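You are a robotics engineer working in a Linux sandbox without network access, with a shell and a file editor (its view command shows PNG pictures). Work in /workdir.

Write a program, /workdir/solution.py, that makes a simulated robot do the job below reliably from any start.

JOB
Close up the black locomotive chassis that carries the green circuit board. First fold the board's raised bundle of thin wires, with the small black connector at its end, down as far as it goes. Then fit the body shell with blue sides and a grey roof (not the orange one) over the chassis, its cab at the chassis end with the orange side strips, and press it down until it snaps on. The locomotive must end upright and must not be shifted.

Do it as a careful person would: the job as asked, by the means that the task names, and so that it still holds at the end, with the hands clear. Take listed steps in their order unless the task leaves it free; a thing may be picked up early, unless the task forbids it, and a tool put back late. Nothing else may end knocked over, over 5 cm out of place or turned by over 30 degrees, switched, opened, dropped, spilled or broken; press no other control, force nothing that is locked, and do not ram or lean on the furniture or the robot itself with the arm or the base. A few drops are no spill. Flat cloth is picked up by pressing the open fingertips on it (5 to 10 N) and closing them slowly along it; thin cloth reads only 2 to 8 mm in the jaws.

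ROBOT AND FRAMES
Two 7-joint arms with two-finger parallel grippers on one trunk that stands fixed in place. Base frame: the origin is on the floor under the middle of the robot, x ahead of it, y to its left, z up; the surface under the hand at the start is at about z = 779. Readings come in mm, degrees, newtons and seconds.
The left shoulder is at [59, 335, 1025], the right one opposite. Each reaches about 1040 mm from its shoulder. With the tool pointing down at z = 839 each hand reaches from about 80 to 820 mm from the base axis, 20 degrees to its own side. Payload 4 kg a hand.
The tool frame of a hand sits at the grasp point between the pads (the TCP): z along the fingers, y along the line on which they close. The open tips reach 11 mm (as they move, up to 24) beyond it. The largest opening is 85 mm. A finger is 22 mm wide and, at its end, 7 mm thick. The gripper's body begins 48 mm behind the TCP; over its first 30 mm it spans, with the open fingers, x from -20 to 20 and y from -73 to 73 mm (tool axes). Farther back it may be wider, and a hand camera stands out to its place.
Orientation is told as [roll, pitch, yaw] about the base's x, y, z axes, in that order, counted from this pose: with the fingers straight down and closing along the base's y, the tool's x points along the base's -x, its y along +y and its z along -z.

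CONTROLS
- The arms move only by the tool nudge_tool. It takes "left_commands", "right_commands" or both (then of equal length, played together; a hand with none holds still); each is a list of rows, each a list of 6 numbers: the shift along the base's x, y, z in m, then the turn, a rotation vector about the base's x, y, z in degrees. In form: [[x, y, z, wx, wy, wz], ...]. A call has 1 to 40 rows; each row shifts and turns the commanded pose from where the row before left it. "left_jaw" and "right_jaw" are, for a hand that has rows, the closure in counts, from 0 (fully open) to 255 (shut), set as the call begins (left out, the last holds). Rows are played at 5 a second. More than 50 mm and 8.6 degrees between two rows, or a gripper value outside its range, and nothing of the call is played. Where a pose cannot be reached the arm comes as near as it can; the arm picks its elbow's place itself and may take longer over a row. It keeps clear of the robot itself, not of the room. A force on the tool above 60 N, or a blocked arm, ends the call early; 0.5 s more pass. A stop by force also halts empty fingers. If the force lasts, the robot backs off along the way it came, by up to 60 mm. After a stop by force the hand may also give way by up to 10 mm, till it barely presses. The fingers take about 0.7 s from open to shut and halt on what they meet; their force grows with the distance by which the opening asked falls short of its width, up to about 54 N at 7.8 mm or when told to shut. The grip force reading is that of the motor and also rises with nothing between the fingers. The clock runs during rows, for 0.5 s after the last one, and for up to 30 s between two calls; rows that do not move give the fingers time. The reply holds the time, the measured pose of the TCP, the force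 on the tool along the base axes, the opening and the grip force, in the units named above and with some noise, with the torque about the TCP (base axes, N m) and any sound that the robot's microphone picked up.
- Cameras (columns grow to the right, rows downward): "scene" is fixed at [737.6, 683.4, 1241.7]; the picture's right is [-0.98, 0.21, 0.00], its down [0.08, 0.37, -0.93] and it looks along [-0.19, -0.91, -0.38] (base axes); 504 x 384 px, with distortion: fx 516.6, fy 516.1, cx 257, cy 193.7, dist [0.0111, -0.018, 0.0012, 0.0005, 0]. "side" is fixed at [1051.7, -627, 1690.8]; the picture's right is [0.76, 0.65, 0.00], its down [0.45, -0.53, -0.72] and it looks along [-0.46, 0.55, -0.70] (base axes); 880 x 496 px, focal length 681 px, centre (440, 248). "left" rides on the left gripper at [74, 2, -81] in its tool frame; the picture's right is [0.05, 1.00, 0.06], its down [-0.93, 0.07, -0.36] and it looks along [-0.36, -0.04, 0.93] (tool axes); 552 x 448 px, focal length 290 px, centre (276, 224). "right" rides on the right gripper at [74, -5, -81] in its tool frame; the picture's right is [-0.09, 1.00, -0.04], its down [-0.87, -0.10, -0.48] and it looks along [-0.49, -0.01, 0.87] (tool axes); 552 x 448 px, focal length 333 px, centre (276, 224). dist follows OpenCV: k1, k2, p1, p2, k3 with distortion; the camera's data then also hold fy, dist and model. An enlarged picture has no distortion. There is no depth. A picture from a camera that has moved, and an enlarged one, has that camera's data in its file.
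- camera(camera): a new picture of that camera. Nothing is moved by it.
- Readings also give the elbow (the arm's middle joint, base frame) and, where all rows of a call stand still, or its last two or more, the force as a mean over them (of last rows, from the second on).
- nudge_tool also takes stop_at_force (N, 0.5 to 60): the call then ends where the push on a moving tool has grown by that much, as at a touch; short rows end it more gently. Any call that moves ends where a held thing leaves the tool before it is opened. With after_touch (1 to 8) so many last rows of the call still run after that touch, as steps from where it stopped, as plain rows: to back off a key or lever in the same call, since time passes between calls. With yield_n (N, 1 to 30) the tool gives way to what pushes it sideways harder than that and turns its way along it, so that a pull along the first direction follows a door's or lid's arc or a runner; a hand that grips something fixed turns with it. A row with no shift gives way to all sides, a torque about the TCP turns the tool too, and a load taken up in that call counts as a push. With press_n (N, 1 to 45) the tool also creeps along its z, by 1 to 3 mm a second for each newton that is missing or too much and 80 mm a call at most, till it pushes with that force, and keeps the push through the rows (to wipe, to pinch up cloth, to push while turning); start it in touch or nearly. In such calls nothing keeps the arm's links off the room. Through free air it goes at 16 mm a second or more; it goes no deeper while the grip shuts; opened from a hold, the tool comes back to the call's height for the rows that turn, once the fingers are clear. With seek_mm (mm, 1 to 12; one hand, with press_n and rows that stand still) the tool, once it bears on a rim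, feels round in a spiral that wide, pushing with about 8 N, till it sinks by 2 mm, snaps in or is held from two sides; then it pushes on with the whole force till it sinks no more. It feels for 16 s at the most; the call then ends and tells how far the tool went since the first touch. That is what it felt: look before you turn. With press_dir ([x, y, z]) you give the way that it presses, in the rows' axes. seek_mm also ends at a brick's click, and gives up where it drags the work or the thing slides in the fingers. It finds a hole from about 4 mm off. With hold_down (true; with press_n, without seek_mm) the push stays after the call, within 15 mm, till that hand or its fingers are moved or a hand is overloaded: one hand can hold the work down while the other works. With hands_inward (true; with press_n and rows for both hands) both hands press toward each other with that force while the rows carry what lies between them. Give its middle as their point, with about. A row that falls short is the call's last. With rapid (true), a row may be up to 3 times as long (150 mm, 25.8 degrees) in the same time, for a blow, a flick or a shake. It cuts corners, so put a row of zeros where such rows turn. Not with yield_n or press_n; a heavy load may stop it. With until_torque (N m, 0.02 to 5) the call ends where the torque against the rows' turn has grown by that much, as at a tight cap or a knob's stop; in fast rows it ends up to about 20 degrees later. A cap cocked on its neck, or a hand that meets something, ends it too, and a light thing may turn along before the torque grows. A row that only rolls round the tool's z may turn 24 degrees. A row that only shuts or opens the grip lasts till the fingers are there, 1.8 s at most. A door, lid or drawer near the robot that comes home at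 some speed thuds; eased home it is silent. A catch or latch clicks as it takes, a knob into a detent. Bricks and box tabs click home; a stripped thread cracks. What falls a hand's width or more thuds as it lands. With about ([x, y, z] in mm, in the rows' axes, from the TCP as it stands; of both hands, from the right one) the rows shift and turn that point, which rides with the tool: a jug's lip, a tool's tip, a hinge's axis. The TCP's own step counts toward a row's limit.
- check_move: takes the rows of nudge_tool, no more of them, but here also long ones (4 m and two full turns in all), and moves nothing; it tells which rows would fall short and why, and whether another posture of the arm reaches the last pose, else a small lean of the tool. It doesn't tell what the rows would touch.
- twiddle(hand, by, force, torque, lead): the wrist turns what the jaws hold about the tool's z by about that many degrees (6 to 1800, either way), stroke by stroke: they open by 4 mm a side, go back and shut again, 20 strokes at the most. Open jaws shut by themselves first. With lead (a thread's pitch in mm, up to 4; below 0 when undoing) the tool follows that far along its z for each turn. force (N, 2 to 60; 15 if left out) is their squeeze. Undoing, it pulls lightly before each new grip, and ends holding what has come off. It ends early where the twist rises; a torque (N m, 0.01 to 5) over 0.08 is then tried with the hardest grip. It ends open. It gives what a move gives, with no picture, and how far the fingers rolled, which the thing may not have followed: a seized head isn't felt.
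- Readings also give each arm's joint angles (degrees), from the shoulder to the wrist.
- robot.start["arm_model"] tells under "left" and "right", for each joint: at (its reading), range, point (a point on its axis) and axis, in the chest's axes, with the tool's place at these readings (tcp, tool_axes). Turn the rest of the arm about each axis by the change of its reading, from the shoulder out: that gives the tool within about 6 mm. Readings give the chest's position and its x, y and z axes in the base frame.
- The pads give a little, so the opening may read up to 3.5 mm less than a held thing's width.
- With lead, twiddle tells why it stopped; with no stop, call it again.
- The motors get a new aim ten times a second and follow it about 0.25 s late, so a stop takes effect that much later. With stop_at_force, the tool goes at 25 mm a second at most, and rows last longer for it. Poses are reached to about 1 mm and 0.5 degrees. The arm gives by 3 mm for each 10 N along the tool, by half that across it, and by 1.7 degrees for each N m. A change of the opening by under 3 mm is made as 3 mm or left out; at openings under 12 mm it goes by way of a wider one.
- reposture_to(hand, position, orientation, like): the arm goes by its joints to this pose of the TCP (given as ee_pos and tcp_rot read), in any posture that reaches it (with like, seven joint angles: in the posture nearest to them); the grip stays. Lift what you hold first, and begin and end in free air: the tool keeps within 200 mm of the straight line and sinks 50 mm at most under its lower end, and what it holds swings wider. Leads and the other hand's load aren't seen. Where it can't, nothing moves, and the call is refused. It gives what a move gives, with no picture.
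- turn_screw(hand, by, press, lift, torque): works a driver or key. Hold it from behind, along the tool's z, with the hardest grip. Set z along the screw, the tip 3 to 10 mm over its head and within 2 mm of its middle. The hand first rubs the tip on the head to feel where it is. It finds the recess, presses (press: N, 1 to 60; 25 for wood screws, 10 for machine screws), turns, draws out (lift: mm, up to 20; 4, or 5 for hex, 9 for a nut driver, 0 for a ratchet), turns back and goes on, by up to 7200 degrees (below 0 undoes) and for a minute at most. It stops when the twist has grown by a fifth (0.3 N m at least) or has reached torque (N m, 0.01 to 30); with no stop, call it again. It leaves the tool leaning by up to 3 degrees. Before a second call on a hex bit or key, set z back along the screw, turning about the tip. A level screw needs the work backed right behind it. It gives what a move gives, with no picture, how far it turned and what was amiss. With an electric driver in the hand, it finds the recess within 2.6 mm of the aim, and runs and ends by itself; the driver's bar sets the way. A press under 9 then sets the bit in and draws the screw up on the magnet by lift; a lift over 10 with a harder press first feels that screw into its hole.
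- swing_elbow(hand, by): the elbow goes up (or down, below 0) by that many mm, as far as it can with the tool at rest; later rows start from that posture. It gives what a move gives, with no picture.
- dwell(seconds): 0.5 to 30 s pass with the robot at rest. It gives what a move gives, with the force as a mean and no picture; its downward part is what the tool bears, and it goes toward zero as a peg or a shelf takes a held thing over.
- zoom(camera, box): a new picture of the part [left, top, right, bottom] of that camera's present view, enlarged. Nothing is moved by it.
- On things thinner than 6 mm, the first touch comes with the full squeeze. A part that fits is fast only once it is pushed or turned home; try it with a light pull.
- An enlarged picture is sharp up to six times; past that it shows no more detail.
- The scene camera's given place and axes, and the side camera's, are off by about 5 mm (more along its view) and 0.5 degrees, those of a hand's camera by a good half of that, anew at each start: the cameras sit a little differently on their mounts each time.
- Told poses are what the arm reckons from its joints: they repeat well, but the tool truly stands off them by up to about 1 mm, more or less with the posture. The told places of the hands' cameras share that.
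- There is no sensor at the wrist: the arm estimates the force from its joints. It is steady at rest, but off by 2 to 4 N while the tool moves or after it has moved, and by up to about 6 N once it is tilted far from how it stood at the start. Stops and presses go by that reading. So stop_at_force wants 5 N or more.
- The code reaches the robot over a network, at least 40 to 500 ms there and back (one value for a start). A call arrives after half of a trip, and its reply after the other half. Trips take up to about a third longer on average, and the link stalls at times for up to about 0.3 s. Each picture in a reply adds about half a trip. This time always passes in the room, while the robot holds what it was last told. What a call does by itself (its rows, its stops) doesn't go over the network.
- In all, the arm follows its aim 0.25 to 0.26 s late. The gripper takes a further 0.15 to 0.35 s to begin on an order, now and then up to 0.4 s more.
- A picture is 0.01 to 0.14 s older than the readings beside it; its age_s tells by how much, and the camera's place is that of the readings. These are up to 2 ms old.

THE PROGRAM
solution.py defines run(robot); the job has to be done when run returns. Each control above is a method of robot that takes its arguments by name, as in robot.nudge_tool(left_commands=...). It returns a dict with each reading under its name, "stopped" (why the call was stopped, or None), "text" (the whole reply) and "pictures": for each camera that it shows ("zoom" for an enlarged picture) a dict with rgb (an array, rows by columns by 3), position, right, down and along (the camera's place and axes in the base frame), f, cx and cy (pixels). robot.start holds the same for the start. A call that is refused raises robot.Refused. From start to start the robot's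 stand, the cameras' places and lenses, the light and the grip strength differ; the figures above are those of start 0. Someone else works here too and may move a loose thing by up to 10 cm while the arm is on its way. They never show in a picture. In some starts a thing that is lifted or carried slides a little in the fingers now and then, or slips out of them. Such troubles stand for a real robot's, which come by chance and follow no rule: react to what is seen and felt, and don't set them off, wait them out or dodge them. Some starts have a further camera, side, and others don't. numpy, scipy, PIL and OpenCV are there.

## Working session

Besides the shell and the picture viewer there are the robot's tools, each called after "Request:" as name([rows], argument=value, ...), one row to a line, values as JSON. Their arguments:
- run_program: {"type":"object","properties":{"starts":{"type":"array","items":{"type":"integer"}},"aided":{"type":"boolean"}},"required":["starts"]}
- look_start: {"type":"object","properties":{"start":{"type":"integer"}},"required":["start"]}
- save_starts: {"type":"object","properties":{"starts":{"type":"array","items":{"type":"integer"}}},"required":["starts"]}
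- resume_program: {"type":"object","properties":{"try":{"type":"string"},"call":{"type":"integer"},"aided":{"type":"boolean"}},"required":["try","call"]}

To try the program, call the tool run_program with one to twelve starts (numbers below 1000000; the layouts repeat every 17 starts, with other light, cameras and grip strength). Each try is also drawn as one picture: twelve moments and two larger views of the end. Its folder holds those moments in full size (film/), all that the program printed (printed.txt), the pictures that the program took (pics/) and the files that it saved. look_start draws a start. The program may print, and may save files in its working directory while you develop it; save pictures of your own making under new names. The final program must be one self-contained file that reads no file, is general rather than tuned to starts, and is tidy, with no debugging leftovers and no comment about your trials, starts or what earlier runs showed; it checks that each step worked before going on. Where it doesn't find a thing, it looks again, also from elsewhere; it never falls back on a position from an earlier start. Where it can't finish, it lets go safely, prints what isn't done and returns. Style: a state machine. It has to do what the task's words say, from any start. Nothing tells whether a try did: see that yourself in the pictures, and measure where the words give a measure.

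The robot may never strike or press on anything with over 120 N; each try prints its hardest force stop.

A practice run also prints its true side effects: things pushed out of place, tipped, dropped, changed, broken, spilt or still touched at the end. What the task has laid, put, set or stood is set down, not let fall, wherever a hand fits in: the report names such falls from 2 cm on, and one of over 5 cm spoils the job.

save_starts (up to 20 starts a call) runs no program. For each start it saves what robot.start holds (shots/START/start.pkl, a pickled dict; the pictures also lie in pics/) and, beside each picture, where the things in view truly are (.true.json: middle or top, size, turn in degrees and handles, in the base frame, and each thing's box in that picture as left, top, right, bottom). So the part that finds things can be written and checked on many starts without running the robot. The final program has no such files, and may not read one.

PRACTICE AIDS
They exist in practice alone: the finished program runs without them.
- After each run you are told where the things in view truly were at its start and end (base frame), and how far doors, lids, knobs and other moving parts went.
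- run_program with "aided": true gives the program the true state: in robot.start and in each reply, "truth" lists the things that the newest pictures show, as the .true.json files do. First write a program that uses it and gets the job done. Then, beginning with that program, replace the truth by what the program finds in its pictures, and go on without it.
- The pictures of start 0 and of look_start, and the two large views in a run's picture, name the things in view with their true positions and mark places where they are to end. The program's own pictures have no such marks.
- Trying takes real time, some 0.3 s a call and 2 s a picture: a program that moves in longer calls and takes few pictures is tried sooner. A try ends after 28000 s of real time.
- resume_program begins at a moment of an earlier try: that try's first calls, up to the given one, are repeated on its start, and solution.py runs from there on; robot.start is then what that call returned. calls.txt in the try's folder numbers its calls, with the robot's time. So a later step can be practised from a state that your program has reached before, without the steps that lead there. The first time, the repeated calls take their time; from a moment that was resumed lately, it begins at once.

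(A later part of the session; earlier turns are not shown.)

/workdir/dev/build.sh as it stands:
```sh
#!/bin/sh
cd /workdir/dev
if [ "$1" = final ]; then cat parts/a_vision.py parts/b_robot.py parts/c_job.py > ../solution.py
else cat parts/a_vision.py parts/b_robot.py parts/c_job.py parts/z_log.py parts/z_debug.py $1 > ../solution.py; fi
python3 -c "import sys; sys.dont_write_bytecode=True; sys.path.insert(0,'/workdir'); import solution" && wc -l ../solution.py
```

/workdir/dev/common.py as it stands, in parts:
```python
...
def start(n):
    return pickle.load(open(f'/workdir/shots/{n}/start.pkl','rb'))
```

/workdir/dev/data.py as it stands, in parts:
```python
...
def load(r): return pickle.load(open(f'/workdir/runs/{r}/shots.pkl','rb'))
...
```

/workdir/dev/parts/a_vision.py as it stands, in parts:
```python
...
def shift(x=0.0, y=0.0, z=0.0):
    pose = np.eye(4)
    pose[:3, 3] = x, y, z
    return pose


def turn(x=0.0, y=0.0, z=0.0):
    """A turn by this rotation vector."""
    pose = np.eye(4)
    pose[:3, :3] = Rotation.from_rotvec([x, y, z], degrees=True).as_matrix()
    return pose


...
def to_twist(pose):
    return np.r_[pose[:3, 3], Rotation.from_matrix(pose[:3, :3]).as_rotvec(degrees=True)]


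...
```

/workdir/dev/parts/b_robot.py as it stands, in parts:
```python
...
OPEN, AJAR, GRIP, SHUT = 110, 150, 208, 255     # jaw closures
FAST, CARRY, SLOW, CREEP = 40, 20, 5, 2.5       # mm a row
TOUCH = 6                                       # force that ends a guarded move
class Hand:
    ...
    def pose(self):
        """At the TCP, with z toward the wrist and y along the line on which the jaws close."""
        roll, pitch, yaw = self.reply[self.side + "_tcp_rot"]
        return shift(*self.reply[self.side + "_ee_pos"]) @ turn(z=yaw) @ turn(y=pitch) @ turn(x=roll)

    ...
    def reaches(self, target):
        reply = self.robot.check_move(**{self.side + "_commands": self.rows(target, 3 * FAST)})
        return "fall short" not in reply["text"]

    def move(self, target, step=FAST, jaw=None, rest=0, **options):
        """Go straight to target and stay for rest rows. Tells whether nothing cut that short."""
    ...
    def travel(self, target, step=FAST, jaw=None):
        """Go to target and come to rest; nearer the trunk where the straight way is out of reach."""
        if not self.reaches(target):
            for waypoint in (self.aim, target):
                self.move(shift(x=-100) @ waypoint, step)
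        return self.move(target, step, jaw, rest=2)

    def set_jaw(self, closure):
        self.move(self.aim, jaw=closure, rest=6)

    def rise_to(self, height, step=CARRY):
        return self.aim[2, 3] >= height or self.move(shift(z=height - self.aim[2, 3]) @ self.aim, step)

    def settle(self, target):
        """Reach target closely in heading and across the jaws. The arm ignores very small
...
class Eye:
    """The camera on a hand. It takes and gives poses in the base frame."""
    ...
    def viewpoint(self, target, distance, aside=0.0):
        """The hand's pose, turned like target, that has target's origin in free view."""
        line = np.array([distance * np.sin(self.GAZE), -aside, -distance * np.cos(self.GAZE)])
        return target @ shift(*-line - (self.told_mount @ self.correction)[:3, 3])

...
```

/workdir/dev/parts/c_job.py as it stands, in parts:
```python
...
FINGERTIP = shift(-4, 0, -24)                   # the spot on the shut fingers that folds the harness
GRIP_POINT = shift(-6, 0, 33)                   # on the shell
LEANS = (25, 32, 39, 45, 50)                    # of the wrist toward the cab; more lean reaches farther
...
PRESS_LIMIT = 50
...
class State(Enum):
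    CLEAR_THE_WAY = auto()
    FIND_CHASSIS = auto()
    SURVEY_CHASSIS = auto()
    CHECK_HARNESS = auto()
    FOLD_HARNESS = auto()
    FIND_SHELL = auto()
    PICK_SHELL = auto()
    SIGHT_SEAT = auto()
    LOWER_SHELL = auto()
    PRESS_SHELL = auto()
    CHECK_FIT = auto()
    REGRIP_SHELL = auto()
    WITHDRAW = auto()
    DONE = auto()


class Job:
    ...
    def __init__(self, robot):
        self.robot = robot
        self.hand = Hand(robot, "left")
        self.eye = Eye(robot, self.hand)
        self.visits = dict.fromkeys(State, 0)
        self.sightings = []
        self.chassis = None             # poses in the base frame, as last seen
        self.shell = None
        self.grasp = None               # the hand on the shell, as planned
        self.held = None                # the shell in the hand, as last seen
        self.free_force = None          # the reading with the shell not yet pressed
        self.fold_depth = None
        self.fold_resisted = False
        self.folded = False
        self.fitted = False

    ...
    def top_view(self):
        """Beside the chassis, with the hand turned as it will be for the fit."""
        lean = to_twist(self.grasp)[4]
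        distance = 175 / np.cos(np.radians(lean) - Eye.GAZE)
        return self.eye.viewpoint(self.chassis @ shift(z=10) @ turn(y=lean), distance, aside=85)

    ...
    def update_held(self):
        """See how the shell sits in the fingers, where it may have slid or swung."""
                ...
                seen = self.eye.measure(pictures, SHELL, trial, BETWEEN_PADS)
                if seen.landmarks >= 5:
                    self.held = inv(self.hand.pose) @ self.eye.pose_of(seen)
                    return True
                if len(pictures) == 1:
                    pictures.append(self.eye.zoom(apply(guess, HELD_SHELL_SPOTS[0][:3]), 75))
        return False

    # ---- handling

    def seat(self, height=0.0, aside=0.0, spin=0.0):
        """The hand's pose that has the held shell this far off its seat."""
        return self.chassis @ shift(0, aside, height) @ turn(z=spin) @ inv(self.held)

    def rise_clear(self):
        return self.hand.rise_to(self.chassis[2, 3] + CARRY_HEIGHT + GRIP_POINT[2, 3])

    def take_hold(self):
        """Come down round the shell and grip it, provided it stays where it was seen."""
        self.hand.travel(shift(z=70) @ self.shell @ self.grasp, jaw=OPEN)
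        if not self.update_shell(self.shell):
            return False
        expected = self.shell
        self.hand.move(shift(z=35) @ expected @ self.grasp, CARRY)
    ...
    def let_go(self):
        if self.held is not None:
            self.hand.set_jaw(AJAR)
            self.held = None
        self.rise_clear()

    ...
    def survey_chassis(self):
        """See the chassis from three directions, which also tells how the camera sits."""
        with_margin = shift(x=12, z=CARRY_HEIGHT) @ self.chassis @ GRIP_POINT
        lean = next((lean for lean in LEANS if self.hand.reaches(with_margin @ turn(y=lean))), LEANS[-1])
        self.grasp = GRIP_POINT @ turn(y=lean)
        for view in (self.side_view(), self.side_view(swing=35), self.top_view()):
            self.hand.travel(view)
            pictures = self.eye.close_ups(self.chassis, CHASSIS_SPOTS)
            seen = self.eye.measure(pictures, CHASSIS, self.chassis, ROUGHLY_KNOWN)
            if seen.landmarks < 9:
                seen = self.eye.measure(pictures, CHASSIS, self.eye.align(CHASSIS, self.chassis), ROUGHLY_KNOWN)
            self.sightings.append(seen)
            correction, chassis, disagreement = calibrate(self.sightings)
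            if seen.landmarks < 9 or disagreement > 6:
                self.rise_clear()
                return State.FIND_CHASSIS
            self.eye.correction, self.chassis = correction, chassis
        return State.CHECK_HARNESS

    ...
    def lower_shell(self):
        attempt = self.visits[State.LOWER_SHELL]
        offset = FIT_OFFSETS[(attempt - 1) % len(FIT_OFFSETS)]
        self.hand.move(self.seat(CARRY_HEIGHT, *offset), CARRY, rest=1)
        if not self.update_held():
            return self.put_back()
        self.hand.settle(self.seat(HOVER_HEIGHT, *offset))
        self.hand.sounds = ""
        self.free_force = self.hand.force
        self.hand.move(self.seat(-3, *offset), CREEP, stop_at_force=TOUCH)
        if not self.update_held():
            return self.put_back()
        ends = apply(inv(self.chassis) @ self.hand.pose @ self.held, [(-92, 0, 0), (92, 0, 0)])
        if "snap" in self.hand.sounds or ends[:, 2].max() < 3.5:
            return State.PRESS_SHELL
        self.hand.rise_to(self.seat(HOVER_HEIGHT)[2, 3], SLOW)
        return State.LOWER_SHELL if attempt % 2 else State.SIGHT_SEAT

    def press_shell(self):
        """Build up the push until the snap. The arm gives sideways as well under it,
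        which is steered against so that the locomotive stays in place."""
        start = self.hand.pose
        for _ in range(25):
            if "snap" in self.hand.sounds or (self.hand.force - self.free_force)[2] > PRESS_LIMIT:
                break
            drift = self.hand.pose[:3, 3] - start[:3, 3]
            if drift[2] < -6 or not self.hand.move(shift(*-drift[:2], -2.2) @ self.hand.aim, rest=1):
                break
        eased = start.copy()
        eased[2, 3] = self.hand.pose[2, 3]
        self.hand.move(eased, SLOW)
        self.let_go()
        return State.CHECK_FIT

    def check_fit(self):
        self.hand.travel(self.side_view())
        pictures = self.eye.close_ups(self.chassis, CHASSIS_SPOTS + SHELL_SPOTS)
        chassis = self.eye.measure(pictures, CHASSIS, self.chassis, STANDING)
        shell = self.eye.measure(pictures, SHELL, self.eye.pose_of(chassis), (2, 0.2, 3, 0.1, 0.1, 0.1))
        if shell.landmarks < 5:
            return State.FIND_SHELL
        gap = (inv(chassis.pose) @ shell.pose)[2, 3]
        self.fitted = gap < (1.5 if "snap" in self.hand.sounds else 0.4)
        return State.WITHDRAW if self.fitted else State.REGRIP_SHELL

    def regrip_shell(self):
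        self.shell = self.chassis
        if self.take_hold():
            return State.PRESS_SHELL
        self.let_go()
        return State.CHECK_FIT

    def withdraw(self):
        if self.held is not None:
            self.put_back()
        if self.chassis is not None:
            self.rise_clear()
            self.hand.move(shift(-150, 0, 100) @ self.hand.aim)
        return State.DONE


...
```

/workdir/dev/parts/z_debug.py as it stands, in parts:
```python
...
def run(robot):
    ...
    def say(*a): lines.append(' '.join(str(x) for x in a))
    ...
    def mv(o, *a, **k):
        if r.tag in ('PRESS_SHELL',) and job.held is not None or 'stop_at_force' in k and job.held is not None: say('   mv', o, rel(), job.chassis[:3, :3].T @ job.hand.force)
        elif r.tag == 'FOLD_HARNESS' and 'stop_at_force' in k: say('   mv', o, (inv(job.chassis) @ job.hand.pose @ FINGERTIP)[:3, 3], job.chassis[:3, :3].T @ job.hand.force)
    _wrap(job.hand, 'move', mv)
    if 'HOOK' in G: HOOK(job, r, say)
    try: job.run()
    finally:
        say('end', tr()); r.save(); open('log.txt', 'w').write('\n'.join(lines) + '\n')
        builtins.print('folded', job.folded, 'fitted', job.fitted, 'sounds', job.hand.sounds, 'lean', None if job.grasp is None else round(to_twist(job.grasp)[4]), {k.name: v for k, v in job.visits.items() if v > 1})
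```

```bash
cd /workdir/dev && python3 - <<'E'
p='parts/c_job.py'; s=open(p).read()
s=s.replace("    REGRIP_SHELL = auto()\n","")
s=s.replace("        self.free_force = None          # the reading with the shell not yet pressed\n","")
s=s.replace("        self.free_force = self.hand.force\n","")
s=s.replace('''GRIP_POINT = shift(-6, 0, 33) ''','''FINGER_EDGE = shift(11, 0, -24)                 # their lowest edge when the wrist leans
ROOF = shift(0, 0, 34)                          # where the shell is pressed
GRIP_POINT = shift(-6, 0, 33) ''')
s=s.replace('''ends[:, 2].max() < 3.5:
            return State.PRESS_SHELL''','''ends[:, 2].max() < 3.5:
            self.let_go()
            return State.CHECK_FIT if "snap" in self.hand.sounds else State.PRESS_SHELL''')
a=s.index('    def press_shell(self):'); b=s.index('    def check_fit(self):')
s=s[:a]+'''    def press_shell(self):
        """Build up a push on the roof with the shut fingertips until the snap. The arm also
        gives sideways under it, which is steered against so that the locomotive stays put."""
        on_roof = self.chassis @ ROOF @ turn(y=self.lean) @ inv(FINGER_EDGE)
        self.hand.travel(shift(z=20) @ on_roof)
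        self.hand.set_jaw(SHUT)
        self.hand.move(shift(z=8) @ on_roof, SLOW, rest=2, stop_at_force=TOUCH)
        free_force = self.hand.force
        self.hand.move(shift(z=-2) @ on_roof, CREEP, stop_at_force=TOUCH)
        touch = self.hand.pose
        for _ in range(35):
            drift = self.hand.pose[:3, 3] - touch[:3, 3]
            if ("snap" in self.hand.sounds or norm(drift) > 6 or (self.hand.force - free_force)[2] > PRESS_LIMIT
                    or not self.hand.move(shift(*-drift[:2], -2.2) @ self.hand.aim, rest=1)):
                break
        self.hand.move(touch, SLOW)
        self.hand.move(shift(z=20) @ on_roof, SLOW)
        return State.CHECK_FIT

'''+s[b:]
s=s.replace("else State.REGRIP_SHELL","else State.PRESS_SHELL")
a=s.index('    def regrip_shell(self):'); b=s.index('    def withdraw(self):')
s=s[:a]+s[b:]
s=s.replace("        self.grasp = None               # the hand on the shell, as planned\n","        self.lean = None\n")
s=s.replace('''        lean = to_twist(self.grasp)[4]
        distance = 175 / np.cos(np.radians(lean) - Eye.GAZE)
        return self.eye.viewpoint(self.chassis @ shift(z=10) @ turn(y=lean), distance, aside=85)''','''        distance = 175 / np.cos(np.radians(self.lean) - Eye.GAZE)
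        return self.eye.viewpoint(self.chassis @ shift(z=10) @ turn(y=self.lean), distance, aside=85)''')
s=s.replace('''        lean = next((lean for lean in LEANS if self.hand.reaches(with_margin @ turn(y=lean))), LEANS[-1])
        self.grasp = GRIP_POINT @ turn(y=lean)
''','''        self.lean = next((lean for lean in LEANS if self.hand.reaches(with_margin @ turn(y=lean))), LEANS[-1])
''')
s=s.replace('''    # ---- handling

''','''    # ---- handling

    @property
    def grasp(self):
        """The hand on the shell, as planned."""
        return GRIP_POINT @ turn(y=self.lean)

''')
open(p,'w').write(s)
p='parts/z_debug.py'; s=open(p).read()
s=s.replace("None if job.grasp is None else round(to_twist(job.grasp)[4])","job.lean")
s=s.replace("""        if r.tag in ('PRESS_SHELL',) and job.held is not None or 'stop_at_force' in k and job.held is not None:""","""        if r.tag == 'PRESS_SHELL': say('   pr', o, (inv(job.chassis) @ job.hand.pose @ FINGER_EDGE)[:3, 3], job.chassis[:3, :3].T @ job.hand.force)
        elif 'stop_at_force' in k and job.held is not None:""")
open(p,'w').write(s)
E
cat > hook_scan.py <<'E'

def HOOK(job, r, say):
    f = job.lower_shell; done = []
    def rel(): return to_twist(inv(job.chassis) @ job.hand.pose @ job.held)
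    def g():
        if not done:
            done.append(1); h = job.hand
            for y in (-0.9, 1.5, -0.6, 1.2, -0.3, 0.9, 0, 0.6):
                h.move(job.seat(42, y), CARRY, rest=1)
                if not job.update_held(): break
                h.settle(job.seat(35, y)); h.move(job.seat(28.5, y), CREEP, stop_at_force=6); a = rel()
                ok = h.move(job.seat(7, y), CREEP, stop_at_force=6); b = rel()
                c = None
                if ok: h.move(job.seat(2.5, y), CREEP, stop_at_force=6); c = rel()
                say('SCAN', y, a[[1, 2, 3, 5]], ok, b[[1, 2, 5]], c if c is None else c[[1, 2, 5]])
                h.rise_to(job.seat(35)[2, 3], SLOW)
        return f()
    job.lower_shell = g
E
./build.sh hook_scan.py
```

```text
895 ../solution.py
```

Request:
run_program(starts=[8,12,13,14], aided=true)

```text
start 8: the program ran to its end; ended at 479 s after 395 calls; force stops 0; side effects: none; picture: runs/014_start8/film.png
truly, at the start (base frame, mm): wire harness middle [788.0, 41.0, 854.0], turned to -40.0 degrees (shut -100.0, open 0.0); locomotive chassis middle [796.0, -9.0, 824.0], turned -78.0 degrees; blue spare shell middle [599.0, -74.0, 802.0], turned -71.0 degrees
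truly, at the end (base frame, mm): locomotive chassis middle [797.0, -11.0, 824.0], turned -78.0 degrees; sound decoder middle [797.0, -8.0, 844.0], turned -78.0 degrees; blue spare shell middle [797.0, -9.0, 840.0], turned -79.0 degrees; steel probe middle [709.0, -3.0, 786.0], turned -103.0 degrees; harness socket middle [787.0, 50.0, 837.0], turned to -25.0 degrees (shut -25.0, open 90.0); motor flywheel middle [796.0, -6.0, 828.0], turned to -10.1 degrees (shut 0.0, open 360.0); five-pin plug middle [820.0, 44.0, 842.0], turned -61.0 degrees; front truck middle [783.0, 57.0, 811.0], turned to -0.0 degrees (shut 0.0, open 4.0); rear truck swivel middle [809.0, -71.0, 814.0], turned to -0.0 degrees (shut 0.0, open 9.0); rear truck leading wheelset middle [806.0, -56.0, 805.0], turned to -0.7 degrees (shut 0.0, open 360.0); rear truck middle [810.0, -74.0, 810.0], turned to 0.0 degrees (shut 0.0, open 4.0); roller stand middle [787.0, 40.0, 793.0], turned -78.0 degrees; third stand left roller middle [805.0, -52.0, 797.0], turned to -8.7 degrees (shut 0.0, open 360.0); roller stand middle [780.0, 69.0, 793.0], turned -78.0 degrees; rear lamp lead middle [850.0, 31.0, 847.0]; third stand right roller middle [807.0, -59.0, 797.0], turned to 10.8 degrees (shut 0.0, open 360.0)
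truly, parts that move: wire harness turns from -100 (shut) to 0 (open) degrees: -40 at the start, -99 to -40 on the way, -99 at the end; kitchen scale tare button slides from 0 (shut) to 2 (open) mm: -0 at the start, -0 to -0 on the way, -0 at the end; harness socket turns from -25 (shut) to 90 (open) degrees: -25 at the start, -25 to -25 on the way, -25 at the end; motor flywheel turns from 0 (shut) to 360 (open) degrees: 0 at the start, -10.8 to 1.9 on the way, -10.1 at the end; front truck turns from 0 (shut) to 4 (open) degrees: -0 at the start, -0 to 0.1 on the way, -0 at the end; rear truck swivel turns from 0 (shut) to 9 (open) degrees: -0 at the start, -0 to 0.3 on the way, -0 at the end; rear truck turns from 0 (shut) to 4 (open) degrees: 0 at the start, 0 to 0.1 on the way, 0 at the end; orange motor lead turns from 0 (shut) to 40 (open) degrees: 0 at the start, 0 to 0 on the way, 0 at the end
folded True fitted False sounds  lean 39 {'CHECK_HARNESS': 3, 'FOLD_HARNESS': 2, 'PRESS_SHELL': 7, 'CHECK_FIT': 6}

start 12: the program ran to its end; ended at 366 s after 303 calls; force stops 0; side effects: none; picture: runs/014_start12/film.png
truly, at the start (base frame, mm): wire harness middle [641.0, 220.0, 844.0], turned to -40.0 degrees (shut -100.0, open 0.0); locomotive chassis middle [656.0, 171.0, 813.0], turned -70.0 degrees; red track feeder middle [519.0, 606.0, 783.0]; track cleaning block middle [621.0, 521.0, 783.0], turned -65.0 degrees; black track feeder middle [534.0, 610.0, 784.0]; blue spare shell middle [479.0, 83.0, 791.0], turned -66.0 degrees; harness socket middle [637.0, 232.0, 850.0], turned to -25.0 degrees (shut -25.0, open 90.0); mixing cup middle [630.0, 622.0, 799.0], turned -101.0 degrees; throttle speed knob middle [535.0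, 714.0, 829.0], turned to 0.0 degrees (shut 0.0, open 270.0); front truck middle [633.0, 236.0, 800.0], turned to -0.0 degrees (shut 0.0, open 4.0); roller stand middle [629.0, 248.0, 783.0], turned -70.0 degrees; five-pin plug middle [672.0, 227.0, 832.0], turned -53.0 degrees; steel probe middle [537.0, 140.0, 776.0], turned -50.0 degrees; roller stand middle [639.0, 220.0, 783.0], turned -70.0 degrees; rear lamp lead middle [704.0, 218.0, 836.0]; locomotive shell middle [712.0, 223.0, 838.0], turned -72.0 degrees
truly, at the end (base frame, mm): wire harness middle [642.0, 218.0, 835.0], turned to -96.2 degrees (shut -100.0, open 0.0); locomotive chassis middle [657.0, 171.0, 813.0], turned -70.0 degrees; steel probe middle [537.0, 140.0, 776.0], turned -50.0 degrees; sound decoder middle [656.0, 173.0, 833.0], turned -70.0 degrees; harness socket middle [639.0, 230.0, 827.0], turned to -33.6 degrees (shut -25.0, open 90.0); blue spare shell middle [656.0, 172.0, 829.0], turned -71.0 degrees; motor flywheel middle [655.0, 176.0, 818.0], turned to 9.1 degrees (shut 0.0, open 360.0); front truck middle [633.0, 236.0, 800.0], turned to -0.0 degrees (shut 0.0, open 4.0); five-pin plug middle [672.0, 227.0, 832.0], turned -53.0 degrees; roller stand middle [639.0, 219.0, 783.0], turned -70.0 degrees; roller stand middle [629.0, 248.0, 783.0], turned -70.0 degrees; rear lamp lead middle [704.0, 218.0, 836.0]; rear truck swivel middle [678.0, 113.0, 804.0], turned to 0.0 degrees (shut 0.0, open 9.0); rear truck leading wheelset middle [672.0, 128.0, 795.0], turned to 0.6 degrees (shut 0.0, open 360.0); speaker lead middle [709.0, 217.0, 838.0]; rear truck middle [678.0, 110.0, 800.0], turned to 0.0 degrees (shut 0.0, open 4.0)
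truly, parts that move: wire harness turns from -100 (shut) to 0 (open) degrees: -40 at the start, -96.2 to -40 on the way, -96.2 at the end; harness socket turns from -25 (shut) to 90 (open) degrees: -25 at the start, -62 to -25 on the way, -33.6 at the end; throttle speed knob turns from 0 (shut) to 270 (open) degrees: 0 at the start, 0 to 0 on the way, 0 at the end; front truck turns from 0 (shut) to 4 (open) degrees: -0 at the start, -0 to 0.1 on the way, -0 at the end; kitchen scale tare button slides from 0 (shut) to 2 (open) mm: -0 at the start, -0 to -0 on the way, -0 at the end; motor flywheel turns from 0 (shut) to 360 (open) degrees: 0 at the start, 0 to 9.1 on the way, 9.1 at the end; rear truck swivel turns from 0 (shut) to 9 (open) degrees: -0 at the start, -0.3 to 0.3 on the way, 0 at the end; rear coupler turns from 0 (shut) to 18 (open) degrees: 0 at the start, 0 to 0 on the way, 0 at the end
folded True fitted True sounds snap lean 50 {'CHECK_HARNESS': 3, 'FOLD_HARNESS': 2, 'SIGHT_SEAT': 4, 'LOWER_SHELL': 7}

start 13: the program ran to its end; ended at 232 s after 188 calls; force stops 0; side effects: none; picture: runs/014_start13/film.png
truly, at the start (base frame, mm): wire harness middle [647.0, 190.0, 842.0], turned to -40.0 degrees (shut -100.0, open 0.0); locomotive chassis middle [663.0, 141.0, 811.0], turned -70.0 degrees; blue spare shell middle [488.0, 39.0, 789.0], turned -50.0 degrees; track cleaning block middle [601.0, 487.0, 782.0], turned -110.0 degrees; steel probe middle [551.0, 112.0, 774.0], turned -93.0 degrees; red track feeder middle [520.0, 575.0, 781.0]; black track feeder middle [535.0, 578.0, 782.0]; harness socket middle [643.0, 202.0, 848.0], turned to -25.0 degrees (shut -25.0, open 90.0); throttle speed knob middle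 [535.0, 683.0, 827.0], turned to 0.0 degrees (shut 0.0, open 270.0); sound decoder middle [662.0, 144.0, 831.0], turned -70.0 degrees; mixing cup middle [690.0, 548.0, 797.0], turned -65.0 degrees; motor flywheel middle [661.0, 146.0, 816.0], turned to 0.0 degrees (shut 0.0, open 360.0); front truck middle [639.0, 206.0, 799.0], turned to -0.0 degrees (shut 0.0, open 4.0); rear truck swivel middle [685.0, 84.0, 802.0], turned to -0.0 degrees (shut 0.0, open 9.0); rear truck middle [685.0, 81.0, 798.0], turned to 0.0 degrees (shut 0.0, open 4.0); five-pin plug middle [678.0, 197.0, 830.0], turned -52.0 degrees
truly, at the end (base frame, mm): wire harness middle [648.0, 188.0, 832.0], turned to -101.1 degrees (shut -100.0, open 0.0); locomotive chassis middle [663.0, 141.0, 811.0], turned -69.0 degrees; steel probe middle [551.0, 112.0, 774.0], turned -93.0 degrees; sound decoder middle [662.0, 144.0, 831.0], turned -69.0 degrees; harness socket middle [644.0, 199.0, 824.0], turned to -18.8 degrees (shut -25.0, open 90.0); blue spare shell middle [663.0, 142.0, 827.0], turned -69.0 degrees; motor flywheel middle [661.0, 146.0, 816.0], turned to -0.2 degrees (shut 0.0, open 360.0); front truck middle [639.0, 206.0, 799.0], turned to -0.0 degrees (shut 0.0, open 4.0); five-pin plug middle [678.0, 197.0, 830.0], turned -52.0 degrees; roller stand middle [645.0, 190.0, 781.0], turned -70.0 degrees; roller stand middle [634.0, 218.0, 781.0], turned -70.0 degrees; rear lamp lead middle [710.0, 189.0, 834.0]; rear truck swivel middle [685.0, 84.0, 802.0], turned to -0.3 degrees (shut 0.0, open 9.0); rear truck leading wheelset middle [679.0, 98.0, 793.0], turned to -0.0 degrees (shut 0.0, open 360.0); speaker lead middle [716.0, 188.0, 836.0]; rear truck middle [686.0, 81.0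, 798.0], turned to 0.0 degrees (shut 0.0, open 4.0)
truly, parts that move: wire harness turns from -100 (shut) to 0 (open) degrees: -40 at the start, -101.1 to -40 on the way, -101.1 at the end; harness socket turns from -25 (shut) to 90 (open) degrees: -25 at the start, -25 to -18.8 on the way, -18.8 at the end; throttle speed knob turns from 0 (shut) to 270 (open) degrees: 0 at the start, 0 to 0 on the way, 0 at the end; motor flywheel turns from 0 (shut) to 360 (open) degrees: 0 at the start, -0.9 to 0 on the way, -0.2 at the end; front truck turns from 0 (shut) to 4 (open) degrees: -0 at the start, -0 to 0.1 on the way, -0 at the end; rear truck swivel turns from 0 (shut) to 9 (open) degrees: -0 at the start, -0.5 to 0.2 on the way, -0.3 at the end; rear truck turns from 0 (shut) to 4 (open) degrees: 0 at the start, 0 to 0.1 on the way, 0 at the end; kitchen scale tare button slides from 0 (shut) to 2 (open) mm: -0 at the start, -0 to -0 on the way, -0 at the end
folded True fitted True sounds snap lean 50 {'CHECK_HARNESS': 3, 'FOLD_HARNESS': 2, 'LOWER_SHELL': 2}

start 14: the program ran to its end; ended at 385 s after 336 calls; force stops 0; side effects: none; picture: runs/014_start14/film.png
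truly, at the start (base frame, mm): wire harness middle [721.0, 26.0, 855.0], turned to -40.0 degrees (shut -100.0, open 0.0); locomotive chassis middle [726.0, -25.0, 824.0], turned -83.0 degrees; blue spare shell middle [525.0, -70.0, 802.0], turned -66.0 degrees; rear coupler middle [738.0, -131.0, 812.0], turned to 0.0 degrees (shut 0.0, open 18.0); rear truck middle [733.0, -89.0, 811.0], turned to 0.0 degrees (shut 0.0, open 4.0); sound decoder middle [725.0, -22.0, 844.0], turned -83.0 degrees; roller stand middle [735.0, -102.0, 794.0], turned -83.0 degrees; motor flywheel middle [725.0, -20.0, 829.0], turned to 0.0 degrees (shut 0.0, open 360.0); roller stand middle [731.0, -71.0, 794.0], turned -83.0 degrees; steel probe middle [635.0, 1.0, 787.0], turned -116.0 degrees; harness socket middle [720.0, 39.0, 861.0], turned to -25.0 degrees (shut -25.0, open 90.0); boxed speaker middle [805.0, -51.0, 842.0], turned -84.0 degrees; five-pin plug middle [754.0, 25.0, 843.0], turned -66.0 degrees; front truck swivel middle [718.0, 41.0, 815.0], turned to -0.0 degrees (shut 0.0, open 9.0); rear lamp lead middle [782.0, 10.0, 847.0]; front truck middle [717.0, 44.0, 811.0], turned to -0.0 degrees (shut 0.0, open 4.0)
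truly, at the end (base frame, mm): locomotive chassis middle [726.0, -26.0, 824.0], turned -83.0 degrees; sound decoder middle [726.0, -23.0, 844.0], turned -83.0 degrees; blue spare shell middle [726.0, -25.0, 841.0], turned -83.0 degrees; steel probe middle [635.0, 1.0, 787.0], turned -116.0 degrees; harness socket middle [721.0, 35.0, 838.0], turned to -25.0 degrees (shut -25.0, open 90.0); motor flywheel middle [726.0, -21.0, 829.0], turned to -7.8 degrees (shut 0.0, open 360.0); five-pin plug middle [754.0, 25.0, 843.0], turned -66.0 degrees; front truck middle [718.0, 43.0, 811.0], turned to -0.0 degrees (shut 0.0, open 4.0); rear truck leading wheelset middle [732.0, -72.0, 806.0], turned to -0.6 degrees (shut 0.0, open 360.0); rear truck middle [734.0, -90.0, 811.0], turned to 0.0 degrees (shut 0.0, open 4.0); roller stand middle [720.0, 25.0, 794.0], turned -83.0 degrees; third stand left roller middle [731.0, -68.0, 798.0], turned to -26.4 degrees (shut 0.0, open 360.0); third stand right roller middle [732.0, -76.0, 798.0], turned to -35.0 degrees (shut 0.0, open 360.0); rear lamp lead middle [782.0, 10.0, 847.0]; roller stand middle [716.0, 55.0, 794.0], turned -83.0 degrees; speaker lead middle [788.0, 8.0, 849.0]
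truly, parts that move: wire harness turns from -100 (shut) to 0 (open) degrees: -40 at the start, -99 to -40 on the way, -99 at the end; rear coupler turns from 0 (shut) to 18 (open) degrees: 0 at the start, 0 to 0 on the way, 0 at the end; rear truck turns from 0 (shut) to 4 (open) degrees: 0 at the start, -0.4 to 0.1 on the way, 0 at the end; motor flywheel turns from 0 (shut) to 360 (open) degrees: 0 at the start, -7.8 to 1.2 on the way, -7.8 at the end; harness socket turns from -25 (shut) to 90 (open) degrees: -25 at the start, -25 to -25 on the way, -25 at the end; front truck swivel turns from 0 (shut) to 9 (open) degrees: -0 at the start, -0.4 to 0.1 on the way, 0 at the end; front truck turns from 0 (shut) to 4 (open) degrees: -0 at the start, -0 to 0.1 on the way, -0 at the end; orange motor lead turns from 0 (shut) to 40 (open) degrees: 0 at the start, 0 to 0 on the way, 0 at the end
folded True fitted False sounds  lean 25 {'CHECK_HARNESS': 3, 'FOLD_HARNESS': 2, 'PRESS_SHELL': 7, 'CHECK_FIT': 6}
```

```bash
cd /workdir && for k in 8 12 13 14; do echo "#### $k"; sed 's/  */ /g' runs/014_start$k/log.txt | grep SCAN; done; for k in 8 14; do echo "#### $k";  sed 's/  */ /g' runs/014_start$k/log.txt | grep -v -e 'stopped in row' -e 'measure SHELL 5' | grep -B4 -A32 -m1 PRESS_SHELL | cut -c1-130; done
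```

```text
#### 8
SCAN -0.9 [-0.80 28.47 -0.08 0.09] False [-1.06 25.63 0.16] None
SCAN 1.5 [ 1.07 28.74 0.15 -0.16] True [ 1.39 6.55 -0.06] [ 1.41 5.97 0.01]
SCAN -0.6 [-0.54 27.78 0.15 0.04] False [-1.17 26.15 0.10] None
SCAN 1.2 [ 1.54 28.57 0.07 -0.17] True [ 1.48 7.27 -0.17] [ 1.58 6.11 -0.10]
SCAN -0.3 [-0.07 28.27 0.15 -0.07] False [ 0.32 23.97 -0.13] None
SCAN 0.9 [ 0.35 28.70 -0.17 0.02] True [ 0.76 5.90 0.02] [ 0.83 2.90 0.02]
SCAN 0 [-0.53 29.24 -0.17 0.17] True [ 0.19 6.54 0.11] [ 0.23 2.64 0.11]
SCAN 0.6 [ 0.32 28.03 -0.17 0.15] True [ 0.35 6.24 0.08] [ 0.22 2.34 0.15]
#### 12
SCAN -0.9 [-1.09 29.14 0.12 -0.07] False [-1.19 26.03 -0.14] None
SCAN 1.5 [ 1.86 28.30 0.18 -0.17] True [ 1.82 6.72 -0.16] [ 1.73 6.34 -0.16]
SCAN -0.6 [-0.75 28.55 0.04 0.14] False [-0.96 25.97 0.17] None
SCAN 1.2 [ 0.61 28.35 -0.23 0.06] True [ 0.84 7.17 0.06] [ 0.65 6.69 0.06]
SCAN -0.3 [-0.21 27.72 0.03 -0.13] False [-0.07 24.52 -0.13] None
SCAN 0.9 [ 0.54 28.08 -0.04 -0.03] True [ 0.26 6.58 -0.03] [ 0.10 3.20 0.05]
SCAN 0 [ 0.14 27.57 -0.05 -0.08] True [-0.15 5.97 -0.18] [-0.30 3.20 -0.00]
SCAN 0.6 [ 0.32 28.57 -0.06 -0.04] True [ 0.06 9.52 0.03] [-0.41 9.05 0.06]
#### 13
SCAN -0.9 [-0.45 28.69 0.12 -0.04] False [-0.55 28.69 0.04] None
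SCAN 1.5 [ 1.47 28.49 -0.09 -0.20] True [ 1.58 7.64 -0.20] [ 1.36 6.45 -0.10]
SCAN -0.6 [-0.69 27.96 -0.09 -0.07] False [-0.92 26.86 0.03] None
SCAN 1.2 [ 1.96 27.76 0.21 -0.10] True [ 1.65 7.59 -0.10] [ 1.62 5.92 -0.10]
SCAN -0.3 [ 0.21 28.67 0.07 -0.22] False [ 0.24 24.27 -0.12] None
SCAN 0.9 [ 1.32 28.94 0.21 -0.18] True [ 0.79 9.41 -0.11] [ 1.05 5.99 -0.18]
SCAN 0 [ 0.32 28.20 0.14 0.03] True [ 0.45 6.20 0.03] [ 0.29 3.22 0.03]
SCAN 0.6 [ 0.83 28.18 -0.01 0.06] True [ 0.65 6.48 0.06] [ 0.37 3.51 -0.04]
#### 14
SCAN -0.9 [-1.30 28.28 0.01 0.01] False [-1.82 25.58 0.01] None
SCAN 1.5 [ 1.31 27.93 0.01 -0.01] False [ 0.23 24.43 0.04] None
SCAN -0.6 [-0.61 28.80 0.10 0.03] True [-0.40 7.60 0.03] [-0.89 2.70 0.03]
SCAN 1.2 [ 1.55 28.61 0.10 -0.01] False [ 0.46 26.78 0.03] None
SCAN -0.3 [-0.18 28.81 0.28 -0.00] True [-0.53 7.60 0.04] [ 0.22 3.01 -0.00]
SCAN 0.9 [ 0.67 28.70 -0.26 0.02] True [ 0.36 6.40 0.02] [ 0.63 2.70 0.02]
SCAN 0 [ 0.25 27.97 -0.16 -0.02] False [-0.54 23.77 -0.02] None
SCAN 0.6 [ 0.19 28.83 -0.07 -0.04] True [ 0.50 6.93 -0.04] [ 0.58 2.13 -0.04]
#### 8
 held True 22.8 [-0.66 0.44 0.28 -0.01 -0.17 0.11] vs seat [-0.20 0.04 42.02 -0.17 -0.07 0.14]
 settled [-0.22 0.45 34.62 -0.17 -0.07 0.14]
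 mv True [-0.24 0.28 1.94 -0.17 -0.27 0.14] [-0.43 3.36 3.60]
 held True 22.8 [-0.24 0.42 0.46 -0.02 -0.28 0.14] vs seat [ 0.17 0.25 2.12 -0.17 -0.38 0.17]
== PRESS_SHELL t 244.3 shot 37 | harness -99.0 -25.0 shell [796.0, -8.0, 840.0] -78.0 0 ch [797.0, -9.0, 824.0]
 pr True [-0.05 0.12 53.57] [ 1.12 0.99 -3.30]
 pr True [-0.05 0.12 53.47] [ 1.12 0.99 -3.30]
 pr True [ 0.50 0.83 41.47] [-0.09 2.57 -3.60]
 pr True [ 0.20 0.03 34.48] [ 1.15 3.13 0.70]
 pr True [-0.02 -0.34 34.39] [ 1.04 3.05 2.70]
 pr True [-0.01 0.07 34.21] [ 0.81 0.96 4.00]
 pr True [-0.12 -0.26 34.12] [ 1.89 2.27 6.20]
 pr True [-0.09 -0.42 34.04] [ 1.93 2.46 7.90]
 pr True [-0.33 -0.89 34.05] [ 2.35 2.99 9.70]
 pr True [-0.45 -0.84 33.96] [ 2.66 3.03 11.70]
 pr True [-0.60 -0.65 33.69] [ 1.52 2.95 15.40]
 pr True [-0.72 -0.62 33.60] [ 1.60 2.84 17.30]
 pr True [-0.77 -0.45 33.52] [ 0.98 3.27 19.10]
 pr True [-0.81 -0.48 33.54] [ 1.30 1.88 21.20]
 pr True [-0.72 -0.37 33.45] [ 0.30 1.98 22.30]
 pr True [-0.79 -0.98 33.36] [ 1.05 2.64 24.50]
 pr True [-0.83 -1.01 33.38] [ 1.41 2.88 26.30]
 pr True [-0.84 -0.69 33.31] [ 1.13 2.52 27.90]
 pr True [-0.73 -0.50 33.02] [ 1.52 2.95 30.70]
 !! stops so far: 1
 pr False [-0.75 -1.40 34.56] [-0.77 3.22 -0.60]
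 !! stops so far: 1
 pr True [-0.40 -0.39 34.45] [-0.64 2.38 -0.20]
 !! stops so far: 1
 pr True [-0.56 0.10 51.55] [ 0.71 0.98 -2.30]
== CHECK_FIT t 269.8 shot 37 | harness -99.0 -25.0 shell [796.0, -8.0, 840.0] -78.0 0 ch [797.0, -9.0, 824.0]
 !! stops so far: 1
 !! stops so far: 1
 !! stops so far: 1
 measure CHASSIS 14 [-0.34 -0.16 -0.28 0.01 0.01 0.09]
 measure SHELL 6 [-0.48 0.03 0.86 -0.01 0.06 0.04]
== PRESS_SHELL t 276.4 shot 41 | harness -99.0 -25.0 shell [796.0, -8.0, 840.0] -78.0 0 ch [797.0, -9.0, 824.0]
#### 14
 held True 22.7 [ 0.42 0.24 0.96 0.02 -0.07 0.00] vs seat [ 0.11 -0.72 41.48 -0.07 -0.37 -0.06]
 settled [ 0.12 0.19 34.38 -0.07 -0.37 -0.06]
 mv False [-0.30 0.11 1.75 -0.07 -0.17 -0.16] [ 0.31 0.06 1.70]
 held True 22.7 [ 0.36 0.30 0.89 0.02 -0.03 0.09] vs seat [-0.36 0.17 1.69 -0.07 -0.13 -0.07]
== PRESS_SHELL t 193.9 shot 36 | harness -99.0 -25.0 shell [725.0, -24.0, 841.0] -83.0 0 ch [726.0, -24.0, 824.0]
 pr True [ 0.50 -0.50 53.49] [-1.49 0.18 -0.50]
 pr True [ 0.50 -0.50 53.49] [-1.49 0.18 -0.50]
 pr True [ 0.52 -0.30 41.69] [-1.69 1.01 0.50]
 pr True [ 0.11 -0.90 34.29] [-0.67 1.09 3.00]
 pr True [ 0.18 -0.79 34.09] [-0.94 0.52 5.10]
 pr True [ 0.00 -1.48 33.99] [ 0.30 1.68 7.20]
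 pr True [-0.06 -1.62 33.79] [ 0.43 1.86 9.10]
 pr True [-0.17 -1.39 33.69] [ 1.17 1.37 11.00]
 pr True [-0.14 -1.64 33.59] [ 0.60 1.64 13.00]
 pr True [-0.19 -1.30 33.49] [ 0.79 0.71 14.30]
 pr True [-0.29 -1.33 33.39] [ 1.71 0.80 16.60]
 pr True [-0.45 -1.86 33.29] [ 2.54 1.81 19.60]
 pr True [-0.47 -1.75 33.30] [ 2.49 1.41 21.40]
 pr True [-0.44 -1.60 33.30] [ 1.50 0.73 22.90]
 pr True [-0.50 -1.74 33.30] [ 1.72 0.90 24.90]
 pr True [-0.53 -1.98 33.20] [ 2.18 1.35 27.00]
 pr True [-0.64 -1.71 33.20] [ 2.02 0.86 29.00]
 pr True [-0.71 -1.95 33.10] [ 2.49 1.41 31.10]
 pr True [-0.74 -1.98 33.01] [ 2.86 1.16 33.50]
 !! stops so far: 1
 pr False [-0.75 -2.88 34.21] [ 0.86 1.31 1.10]
 !! stops so far: 1
 pr True [-0.44 -0.92 34.39] [-0.72 -0.92 1.20]
 !! stops so far: 1
 pr True [-0.85 -0.11 52.59] [-0.47 0.26 -3.40]
== CHECK_FIT t 219.2 shot 36 | harness -99.0 -25.0 shell [726.0, -24.0, 841.0] -83.0 0 ch [726.0, -25.0, 824.0]
 !! stops so far: 1
 measure CHASSIS 14 [-0.78 -0.49 -0.01 0.01 0.01 0.05]
 measure SHELL 7 [-0.52 0.03 0.81 -0.01 0.07 0.02]
== PRESS_SHELL t 222.9 shot 40 | harness -99.0 -25.0 shell [726.0, -24.0, 841.0] -83.0 0 ch [726.0, -25.0, 824.0]
 !! stops so far: 1
 pr True [-0.30 -0.02 51.89] [-0.70 0.89 -1.40]
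```

```bash
cd /workdir && grep -h 'stopped in row' runs/014_start8/log.txt runs/014_start14/log.txt | sed 's/row [0-9]*/row N/' | sort | uniq -c; for k in 8 14; do grep -B3 'pr False' runs/014_start$k/log.txt | grep 'pr True' | sed 's/  */ /g' | tail -12; done; python3 - <<'E'
import pickle
s=pickle.load(open('/workdir/runs/014_start14/shots.pkl','rb'))
print(s[35]['read'])
st=pickle.load(open('/workdir/shots/0/start.pkl','rb'))
print(st['arm_model']['left'])
E
```

```text
     12    !! stopped in row N (left hand): the arm was blocked; the commanded pose is now the measured one
      1    !! stopped in row N (left hand): the force on the tool changed by as much as was asked; the commanded pose now lies on the row's line, as far along as t
     10    !! stopped in row N (left hand): the force on the tool changed by as much as was asked; the commanded pose now lies on the row's line, as far along as th
 pr True [-0.73 -0.50 33.02] [ 1.52 2.95 30.70]
 pr True [-1.50 -0.56 33.29] [ 1.49 4.80 29.80]
 pr True [-0.51 -0.57 39.94] [ 0.28 1.37 -3.20]
 pr True [-1.80 -1.56 33.09] [ 0.18 4.35 31.80]
 pr True [-1.69 -1.87 33.01] [ 2.08 4.68 30.40]
 pr True [-0.73 -1.51 33.48] [ 0.05 5.20 29.30]
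 pr True [-1.62 -1.41 33.28] [ 0.31 4.02 29.00]
 pr True [-0.74 -1.98 33.01] [ 2.86 1.16 33.50]
 pr True [-1.77 -1.31 33.01] [ 1.12 1.78 34.70]
 pr True [-1.79 -1.40 33.21] [ 1.30 3.27 32.90]
 pr True [-1.18 -0.97 33.21] [ 2.14 1.86 32.40]
 pr True [-0.68 -0.21 39.79] [-0.73 -0.21 -1.40]
 pr True [-1.02 -0.93 33.11] [-0.33 3.06 32.50]
 pr True [-1.55 -0.72 32.91] [ 1.54 3.54 35.50]
{'stopped': "stopped in row 16 (left hand): the force on the tool changed by as much as was asked; the commanded pose now lies on the row's line, as far along as the tool got", 'time': 190.1, 'left_ee_pos': [725.9, -30.8, 855.6], 'left_tcp_rot': [-0.1, 24.9, 96.7], 'left_force': [-0.1, 0.3, 1.7], 'left_moment': [0.14, 0.12, -0.04], 'left_width': 22.7, 'left_finger_force': 35.0, 'left_joint angles': [12.9, 67.4, -25.7, 35.9, 1.9, 66.6, 61.8], 'left_elbow': [439.1, 249.0, 1188.8], 'right_ee_pos': [330.2, -420.3, 1100.3], 'right_tcp_rot': [0.0, 0.0, 0.0], 'right_force': [-0.7, 1.1, -1.2], 'right_moment': [-0.25, -0.25, 0.25], 'right_width': 85.1, 'right_finger_force': 0.0, 'right_joint angles': [-100.5, 21.2, -106.8, 98.7, 20.3, 87.8, 171.8], 'right_elbow': [20.0, -471.0, 1419.1], "left joints allow a turn about the tool's z of": [120.0, -250.0], 'chest position': [0.0, 0.1, 1024.9], 'chest axes': [[1.0, 0.0, 0.0], [0.0, 1.0, 0.0], [0.0, 0.0, 1.0]], 'stopped in row 16 (left hand)': "the force on the tool changed by as much as was asked; the commanded pose now lies on the row's line, as far along as the tool got"}
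{'at': [-15.16, 25.82, -46.11, 79.16, 18.38, 82.63, 149.66], 'range': [[-175.0, 175.0], [-126.0, 126.0], [-175.0, 175.0], [2.0, 145.0], [-175.0, 175.0], [-117.0, 117.0], [-175.0, 175.0]], 'point': [[60.0, 330.0, -128.4], [58.6, 335.2, 0.0], [145.4, 365.3, 189.4], [231.0, 383.9, 380.7], [406.5, 274.1, 356.2], [497.1, 220.8, 342.7], [497.0, 220.4, 175.3]], 'axis': [[0.0, 0.0, -1.0], [-0.2615, 0.9652, 0.0], [0.4204, 0.1139, 0.9002], [0.4448, 0.8388, -0.3139], [0.8557, -0.5015, -0.1274], [0.5055, 0.8628, -0.0012], [0.0003, -0.0015, -1.0]], 'slides': [False, False, False, False, False, False, False], 'tcp': [497.1, 220.2, 33.2], 'tool_axes': [[-1.0, 0.0003, -0.0003], [0.0003, 1.0, -0.0015], [0.0003, -0.0015, -1.0]]}
```

```bash
cd /workdir && awk '$2>240 && $2<272' runs/014_start8/calls.txt | tr '\n' ';'; cat > solution.py <<'E'
import numpy as np
def run(robot):
    def show(tag, r): print(tag, r['time'], r['left_ee_pos'], r['left_tcp_rot'], r['left_force'], r.get('heard'), r['stopped'], [l for l in r['text'].splitlines() if not l.startswith(('left','right','time','chest'))])
    r = robot.start; show('start', r); p0 = np.array(r['left_ee_pos'])
    for n in (8, 14, 20, 26, 32, 36, 40, 43, 45):
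        d = np.array(r['left_ee_pos']) - p0
        r = robot.nudge_tool(left_commands=[[-d[0]/1000, -d[1]/1000, 0, 0, 0, 0]] + [[0]*6]*2, press_n=n, press_dir=[0, 0, -1], hold_down=True); show(n, r)
        if r.get('heard'): break
    show('dwell', robot.dwell(seconds=1))
    show('rows', robot.nudge_tool(left_commands=[[0,0,0.002,0,0,0]]*2))
    show('rows', robot.nudge_tool(left_commands=[[0,0,0.002,0,0,0]]*2))
E
```

```text
199 243.1 s nudge_tool;200 244.3 s nudge_tool;201 244.4 s check_move;202 245.6 s nudge_tool;203 248.0 s nudge_tool;204 249.6 s nudge_tool;205 251.0 s nudge_tool;206 251.9 s nudge_tool;207 252.9 s nudge_tool;208 253.9 s nudge_tool;209 254.9 s nudge_tool;210 255.9 s nudge_tool;211 256.9 s nudge_tool;212 257.9 s nudge_tool;213 258.9 s nudge_tool;214 259.8 s nudge_tool;215 260.8 s nudge_tool;216 261.8 s nudge_tool;217 262.8 s nudge_tool;218 263.8 s nudge_tool;219 264.8 s nudge_tool;220 265.8 s nudge_tool;221 267.2 s nudge_tool;222 268.4 s nudge_tool;223 269.8 s nudge_tool;224 269.9 s check_move;225 271.4 s nudge_tool;
```

Request:
resume_program(try="runs/014_start8", call=205)

```text
start 8: the program ran to its end; ended at 266 s after 12 calls; force stops 0; side effects: spare shell is still touched; picture: runs/015_start8/film.png
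truly, at the start (base frame, mm): wire harness middle [788.0, 41.0, 854.0], turned to -40.0 degrees (shut -100.0, open 0.0); locomotive chassis middle [796.0, -9.0, 824.0], turned -78.0 degrees; blue spare shell middle [599.0, -74.0, 802.0], turned -71.0 degrees
truly, at the end (base frame, mm): locomotive chassis middle [800.0, -10.0, 824.0], turned -78.0 degrees; sound decoder middle [802.0, -7.0, 844.0], turned -78.0 degrees; blue spare shell middle [802.0, -9.0, 840.0], turned -78.0 degrees; motor flywheel middle [800.0, -5.0, 828.0], turned to 1.4 degrees (shut 0.0, open 360.0); five-pin plug middle [820.0, 44.0, 842.0], turned -61.0 degrees; harness socket middle [792.0, 50.0, 837.0], turned to -25.0 degrees (shut -25.0, open 90.0); rear lamp lead middle [850.0, 31.0, 847.0]; speaker lead middle [855.0, 29.0, 848.0]; locomotive shell middle [859.0, 34.0, 848.0], turned -80.0 degrees; front truck middle [785.0, 57.0, 811.0], turned to 0.0 degrees (shut 0.0, open 4.0); boxed speaker middle [878.0, -29.0, 842.0], turned -80.0 degrees; wedge foam cradle middle [847.0, 32.0, 810.0]; rear truck swivel middle [812.0, -71.0, 815.0], turned to 0.3 degrees (shut 0.0, open 9.0); roller stand middle [787.0, 40.0, 794.0], turned -78.0 degrees; rear truck middle [812.0, -74.0, 811.0], turned to -0.0 degrees (shut 0.0, open 4.0); roller stand middle [781.0, 70.0, 794.0], turned -78.0 degrees
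truly, parts that move: wire harness turns from -100 (shut) to 0 (open) degrees: -40 at the start, -99 to -40 on the way, -99 at the end; kitchen scale tare button slides from 0 (shut) to 2 (open) mm: -0 at the start, -0 to -0 on the way, -0 at the end; harness socket turns from -25 (shut) to 90 (open) degrees: -25 at the start, -25 to -25 on the way, -25 at the end; motor flywheel turns from 0 (shut) to 360 (open) degrees: 0 at the start, -7.8 to 2.2 on the way, 1.4 at the end; front truck turns from 0 (shut) to 4 (open) degrees: -0 at the start, -0 to 0.1 on the way, 0 at the end; rear truck swivel turns from 0 (shut) to 9 (open) degrees: -0 at the start, -0 to 0.3 on the way, 0.3 at the end; rear truck turns from 0 (shut) to 4 (open) degrees: 0 at the start, 0 to 0.1 on the way, -0 at the end; rear coupler turns from 0 (shut) to 18 (open) degrees: 0 at the start, 0 to 0 on the way, 0 at the end
start 251.0 [794.6, -1.3, 881.2] [-0.3, 39.0, 101.4] [-3.3, 0.5, 0.7] None None []
8 252.1 [795.0, -1.6, 880.7] [-0.5, 39.3, 101.3] [-3.8, 0.9, 6.4] None None []
14 253.3 [795.4, -1.5, 880.5] [-0.8, 39.7, 101.2] [-3.9, 1.7, 11.7] None None []
20 254.5 [795.3, -1.7, 880.2] [-1.1, 40.1, 101.0] [-4.2, 1.1, 18.4] None None []
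26 255.7 [795.5, -1.5, 880.2] [-1.5, 40.4, 100.8] [-4.9, 0.8, 24.9] None None []
32 256.9 [795.8, -1.6, 880.0] [-1.8, 40.7, 100.7] [-5.8, 1.4, 30.6] None None []
36 258.6 [796.4, -1.1, 881.0] [-1.9, 41.1, 100.6] [-2.7, -0.5, 1.1] None stopped in row 3 (left hand): the arm was blocked; the commanded pose is now the measured one ['stops so far: 1', 'stopped in row 3 (left hand): the arm was blocked; the commanded pose is now the measured one']
40 259.8 [797.8, -0.8, 880.3] [-3.0, 41.9, 100.1] [-6.1, 2.1, 17.8] None None ['stops so far: 1']
43 261.4 [798.6, -0.2, 881.2] [-4.1, 42.8, 99.5] [-2.8, 0.5, 2.3] None stopped in row 3 (left hand): the arm was blocked; the commanded pose is now the measured one ['stops so far: 2', 'stopped in row 3 (left hand): the arm was blocked; the commanded pose is now the measured one']
45 262.6 [798.0, -0.6, 880.2] [-5.2, 43.6, 99.0] [-4.8, 3.0, 18.3] None None ['stops so far: 2']
dwell 264.2 [800.8, -0.4, 879.7] [-6.3, 44.3, 98.5] [-3.7, 3.9, 30.3] None None ['stops so far: 2']
rows 265.2 [800.3, -0.8, 879.9] [-6.0, 44.1, 98.7] [-3.2, 3.3, 27.0] None None ['stops so far: 2']
rows 266.2 [799.6, -1.3, 879.9] [-5.7, 44.0, 98.8] [-4.0, 2.5, 24.2] None None ['stops so far: 2']
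```

```bash
cd /workdir/dev && cat parts/a_vision.py parts/b_robot.py > ../solution.py && cat >> ../solution.py <<'E'

def run(robot):
    np.set_printoptions(precision=2, suppress=True)
    h = Hand(robot, 'left'); top = h.pose
    for by in (0, -40, -40, -40, -40):
        if by:
            h.reply = robot.swing_elbow(hand='left', by=by)
            print([l for l in h.reply['text'].splitlines() if not l.startswith(('left_','right','time','chest','left joints'))])
        e0 = h.reply['left_elbow']
        h.move(shift(z=-12) @ top, SLOW, rest=2); f0 = h.force
        h.move(shift(z=-22) @ top, CREEP, stop_at_force=6); touch = h.pose; f1 = h.force; a1 = h.aim
        for _ in range(9):
            d = h.pose[:3, 3] - touch[:3, 3]
            h.move(shift(*-d[:2], -2.2) @ h.aim, rest=1)
        off = h.aim[:3, 3] - h.pose[:3, 3]
        print(e0, h.reply['left_elbow'], h.reply['left_joint angles'], 'F', h.force - f0, 'off', off, 'rot', to_twist(h.pose @ inv(touch))[3:], 'k %.2f' % ((h.force - f0)[2] / norm(off)))
        h.move(touch, SLOW); h.move(top, SLOW)
E
```

```text
(no output)
```

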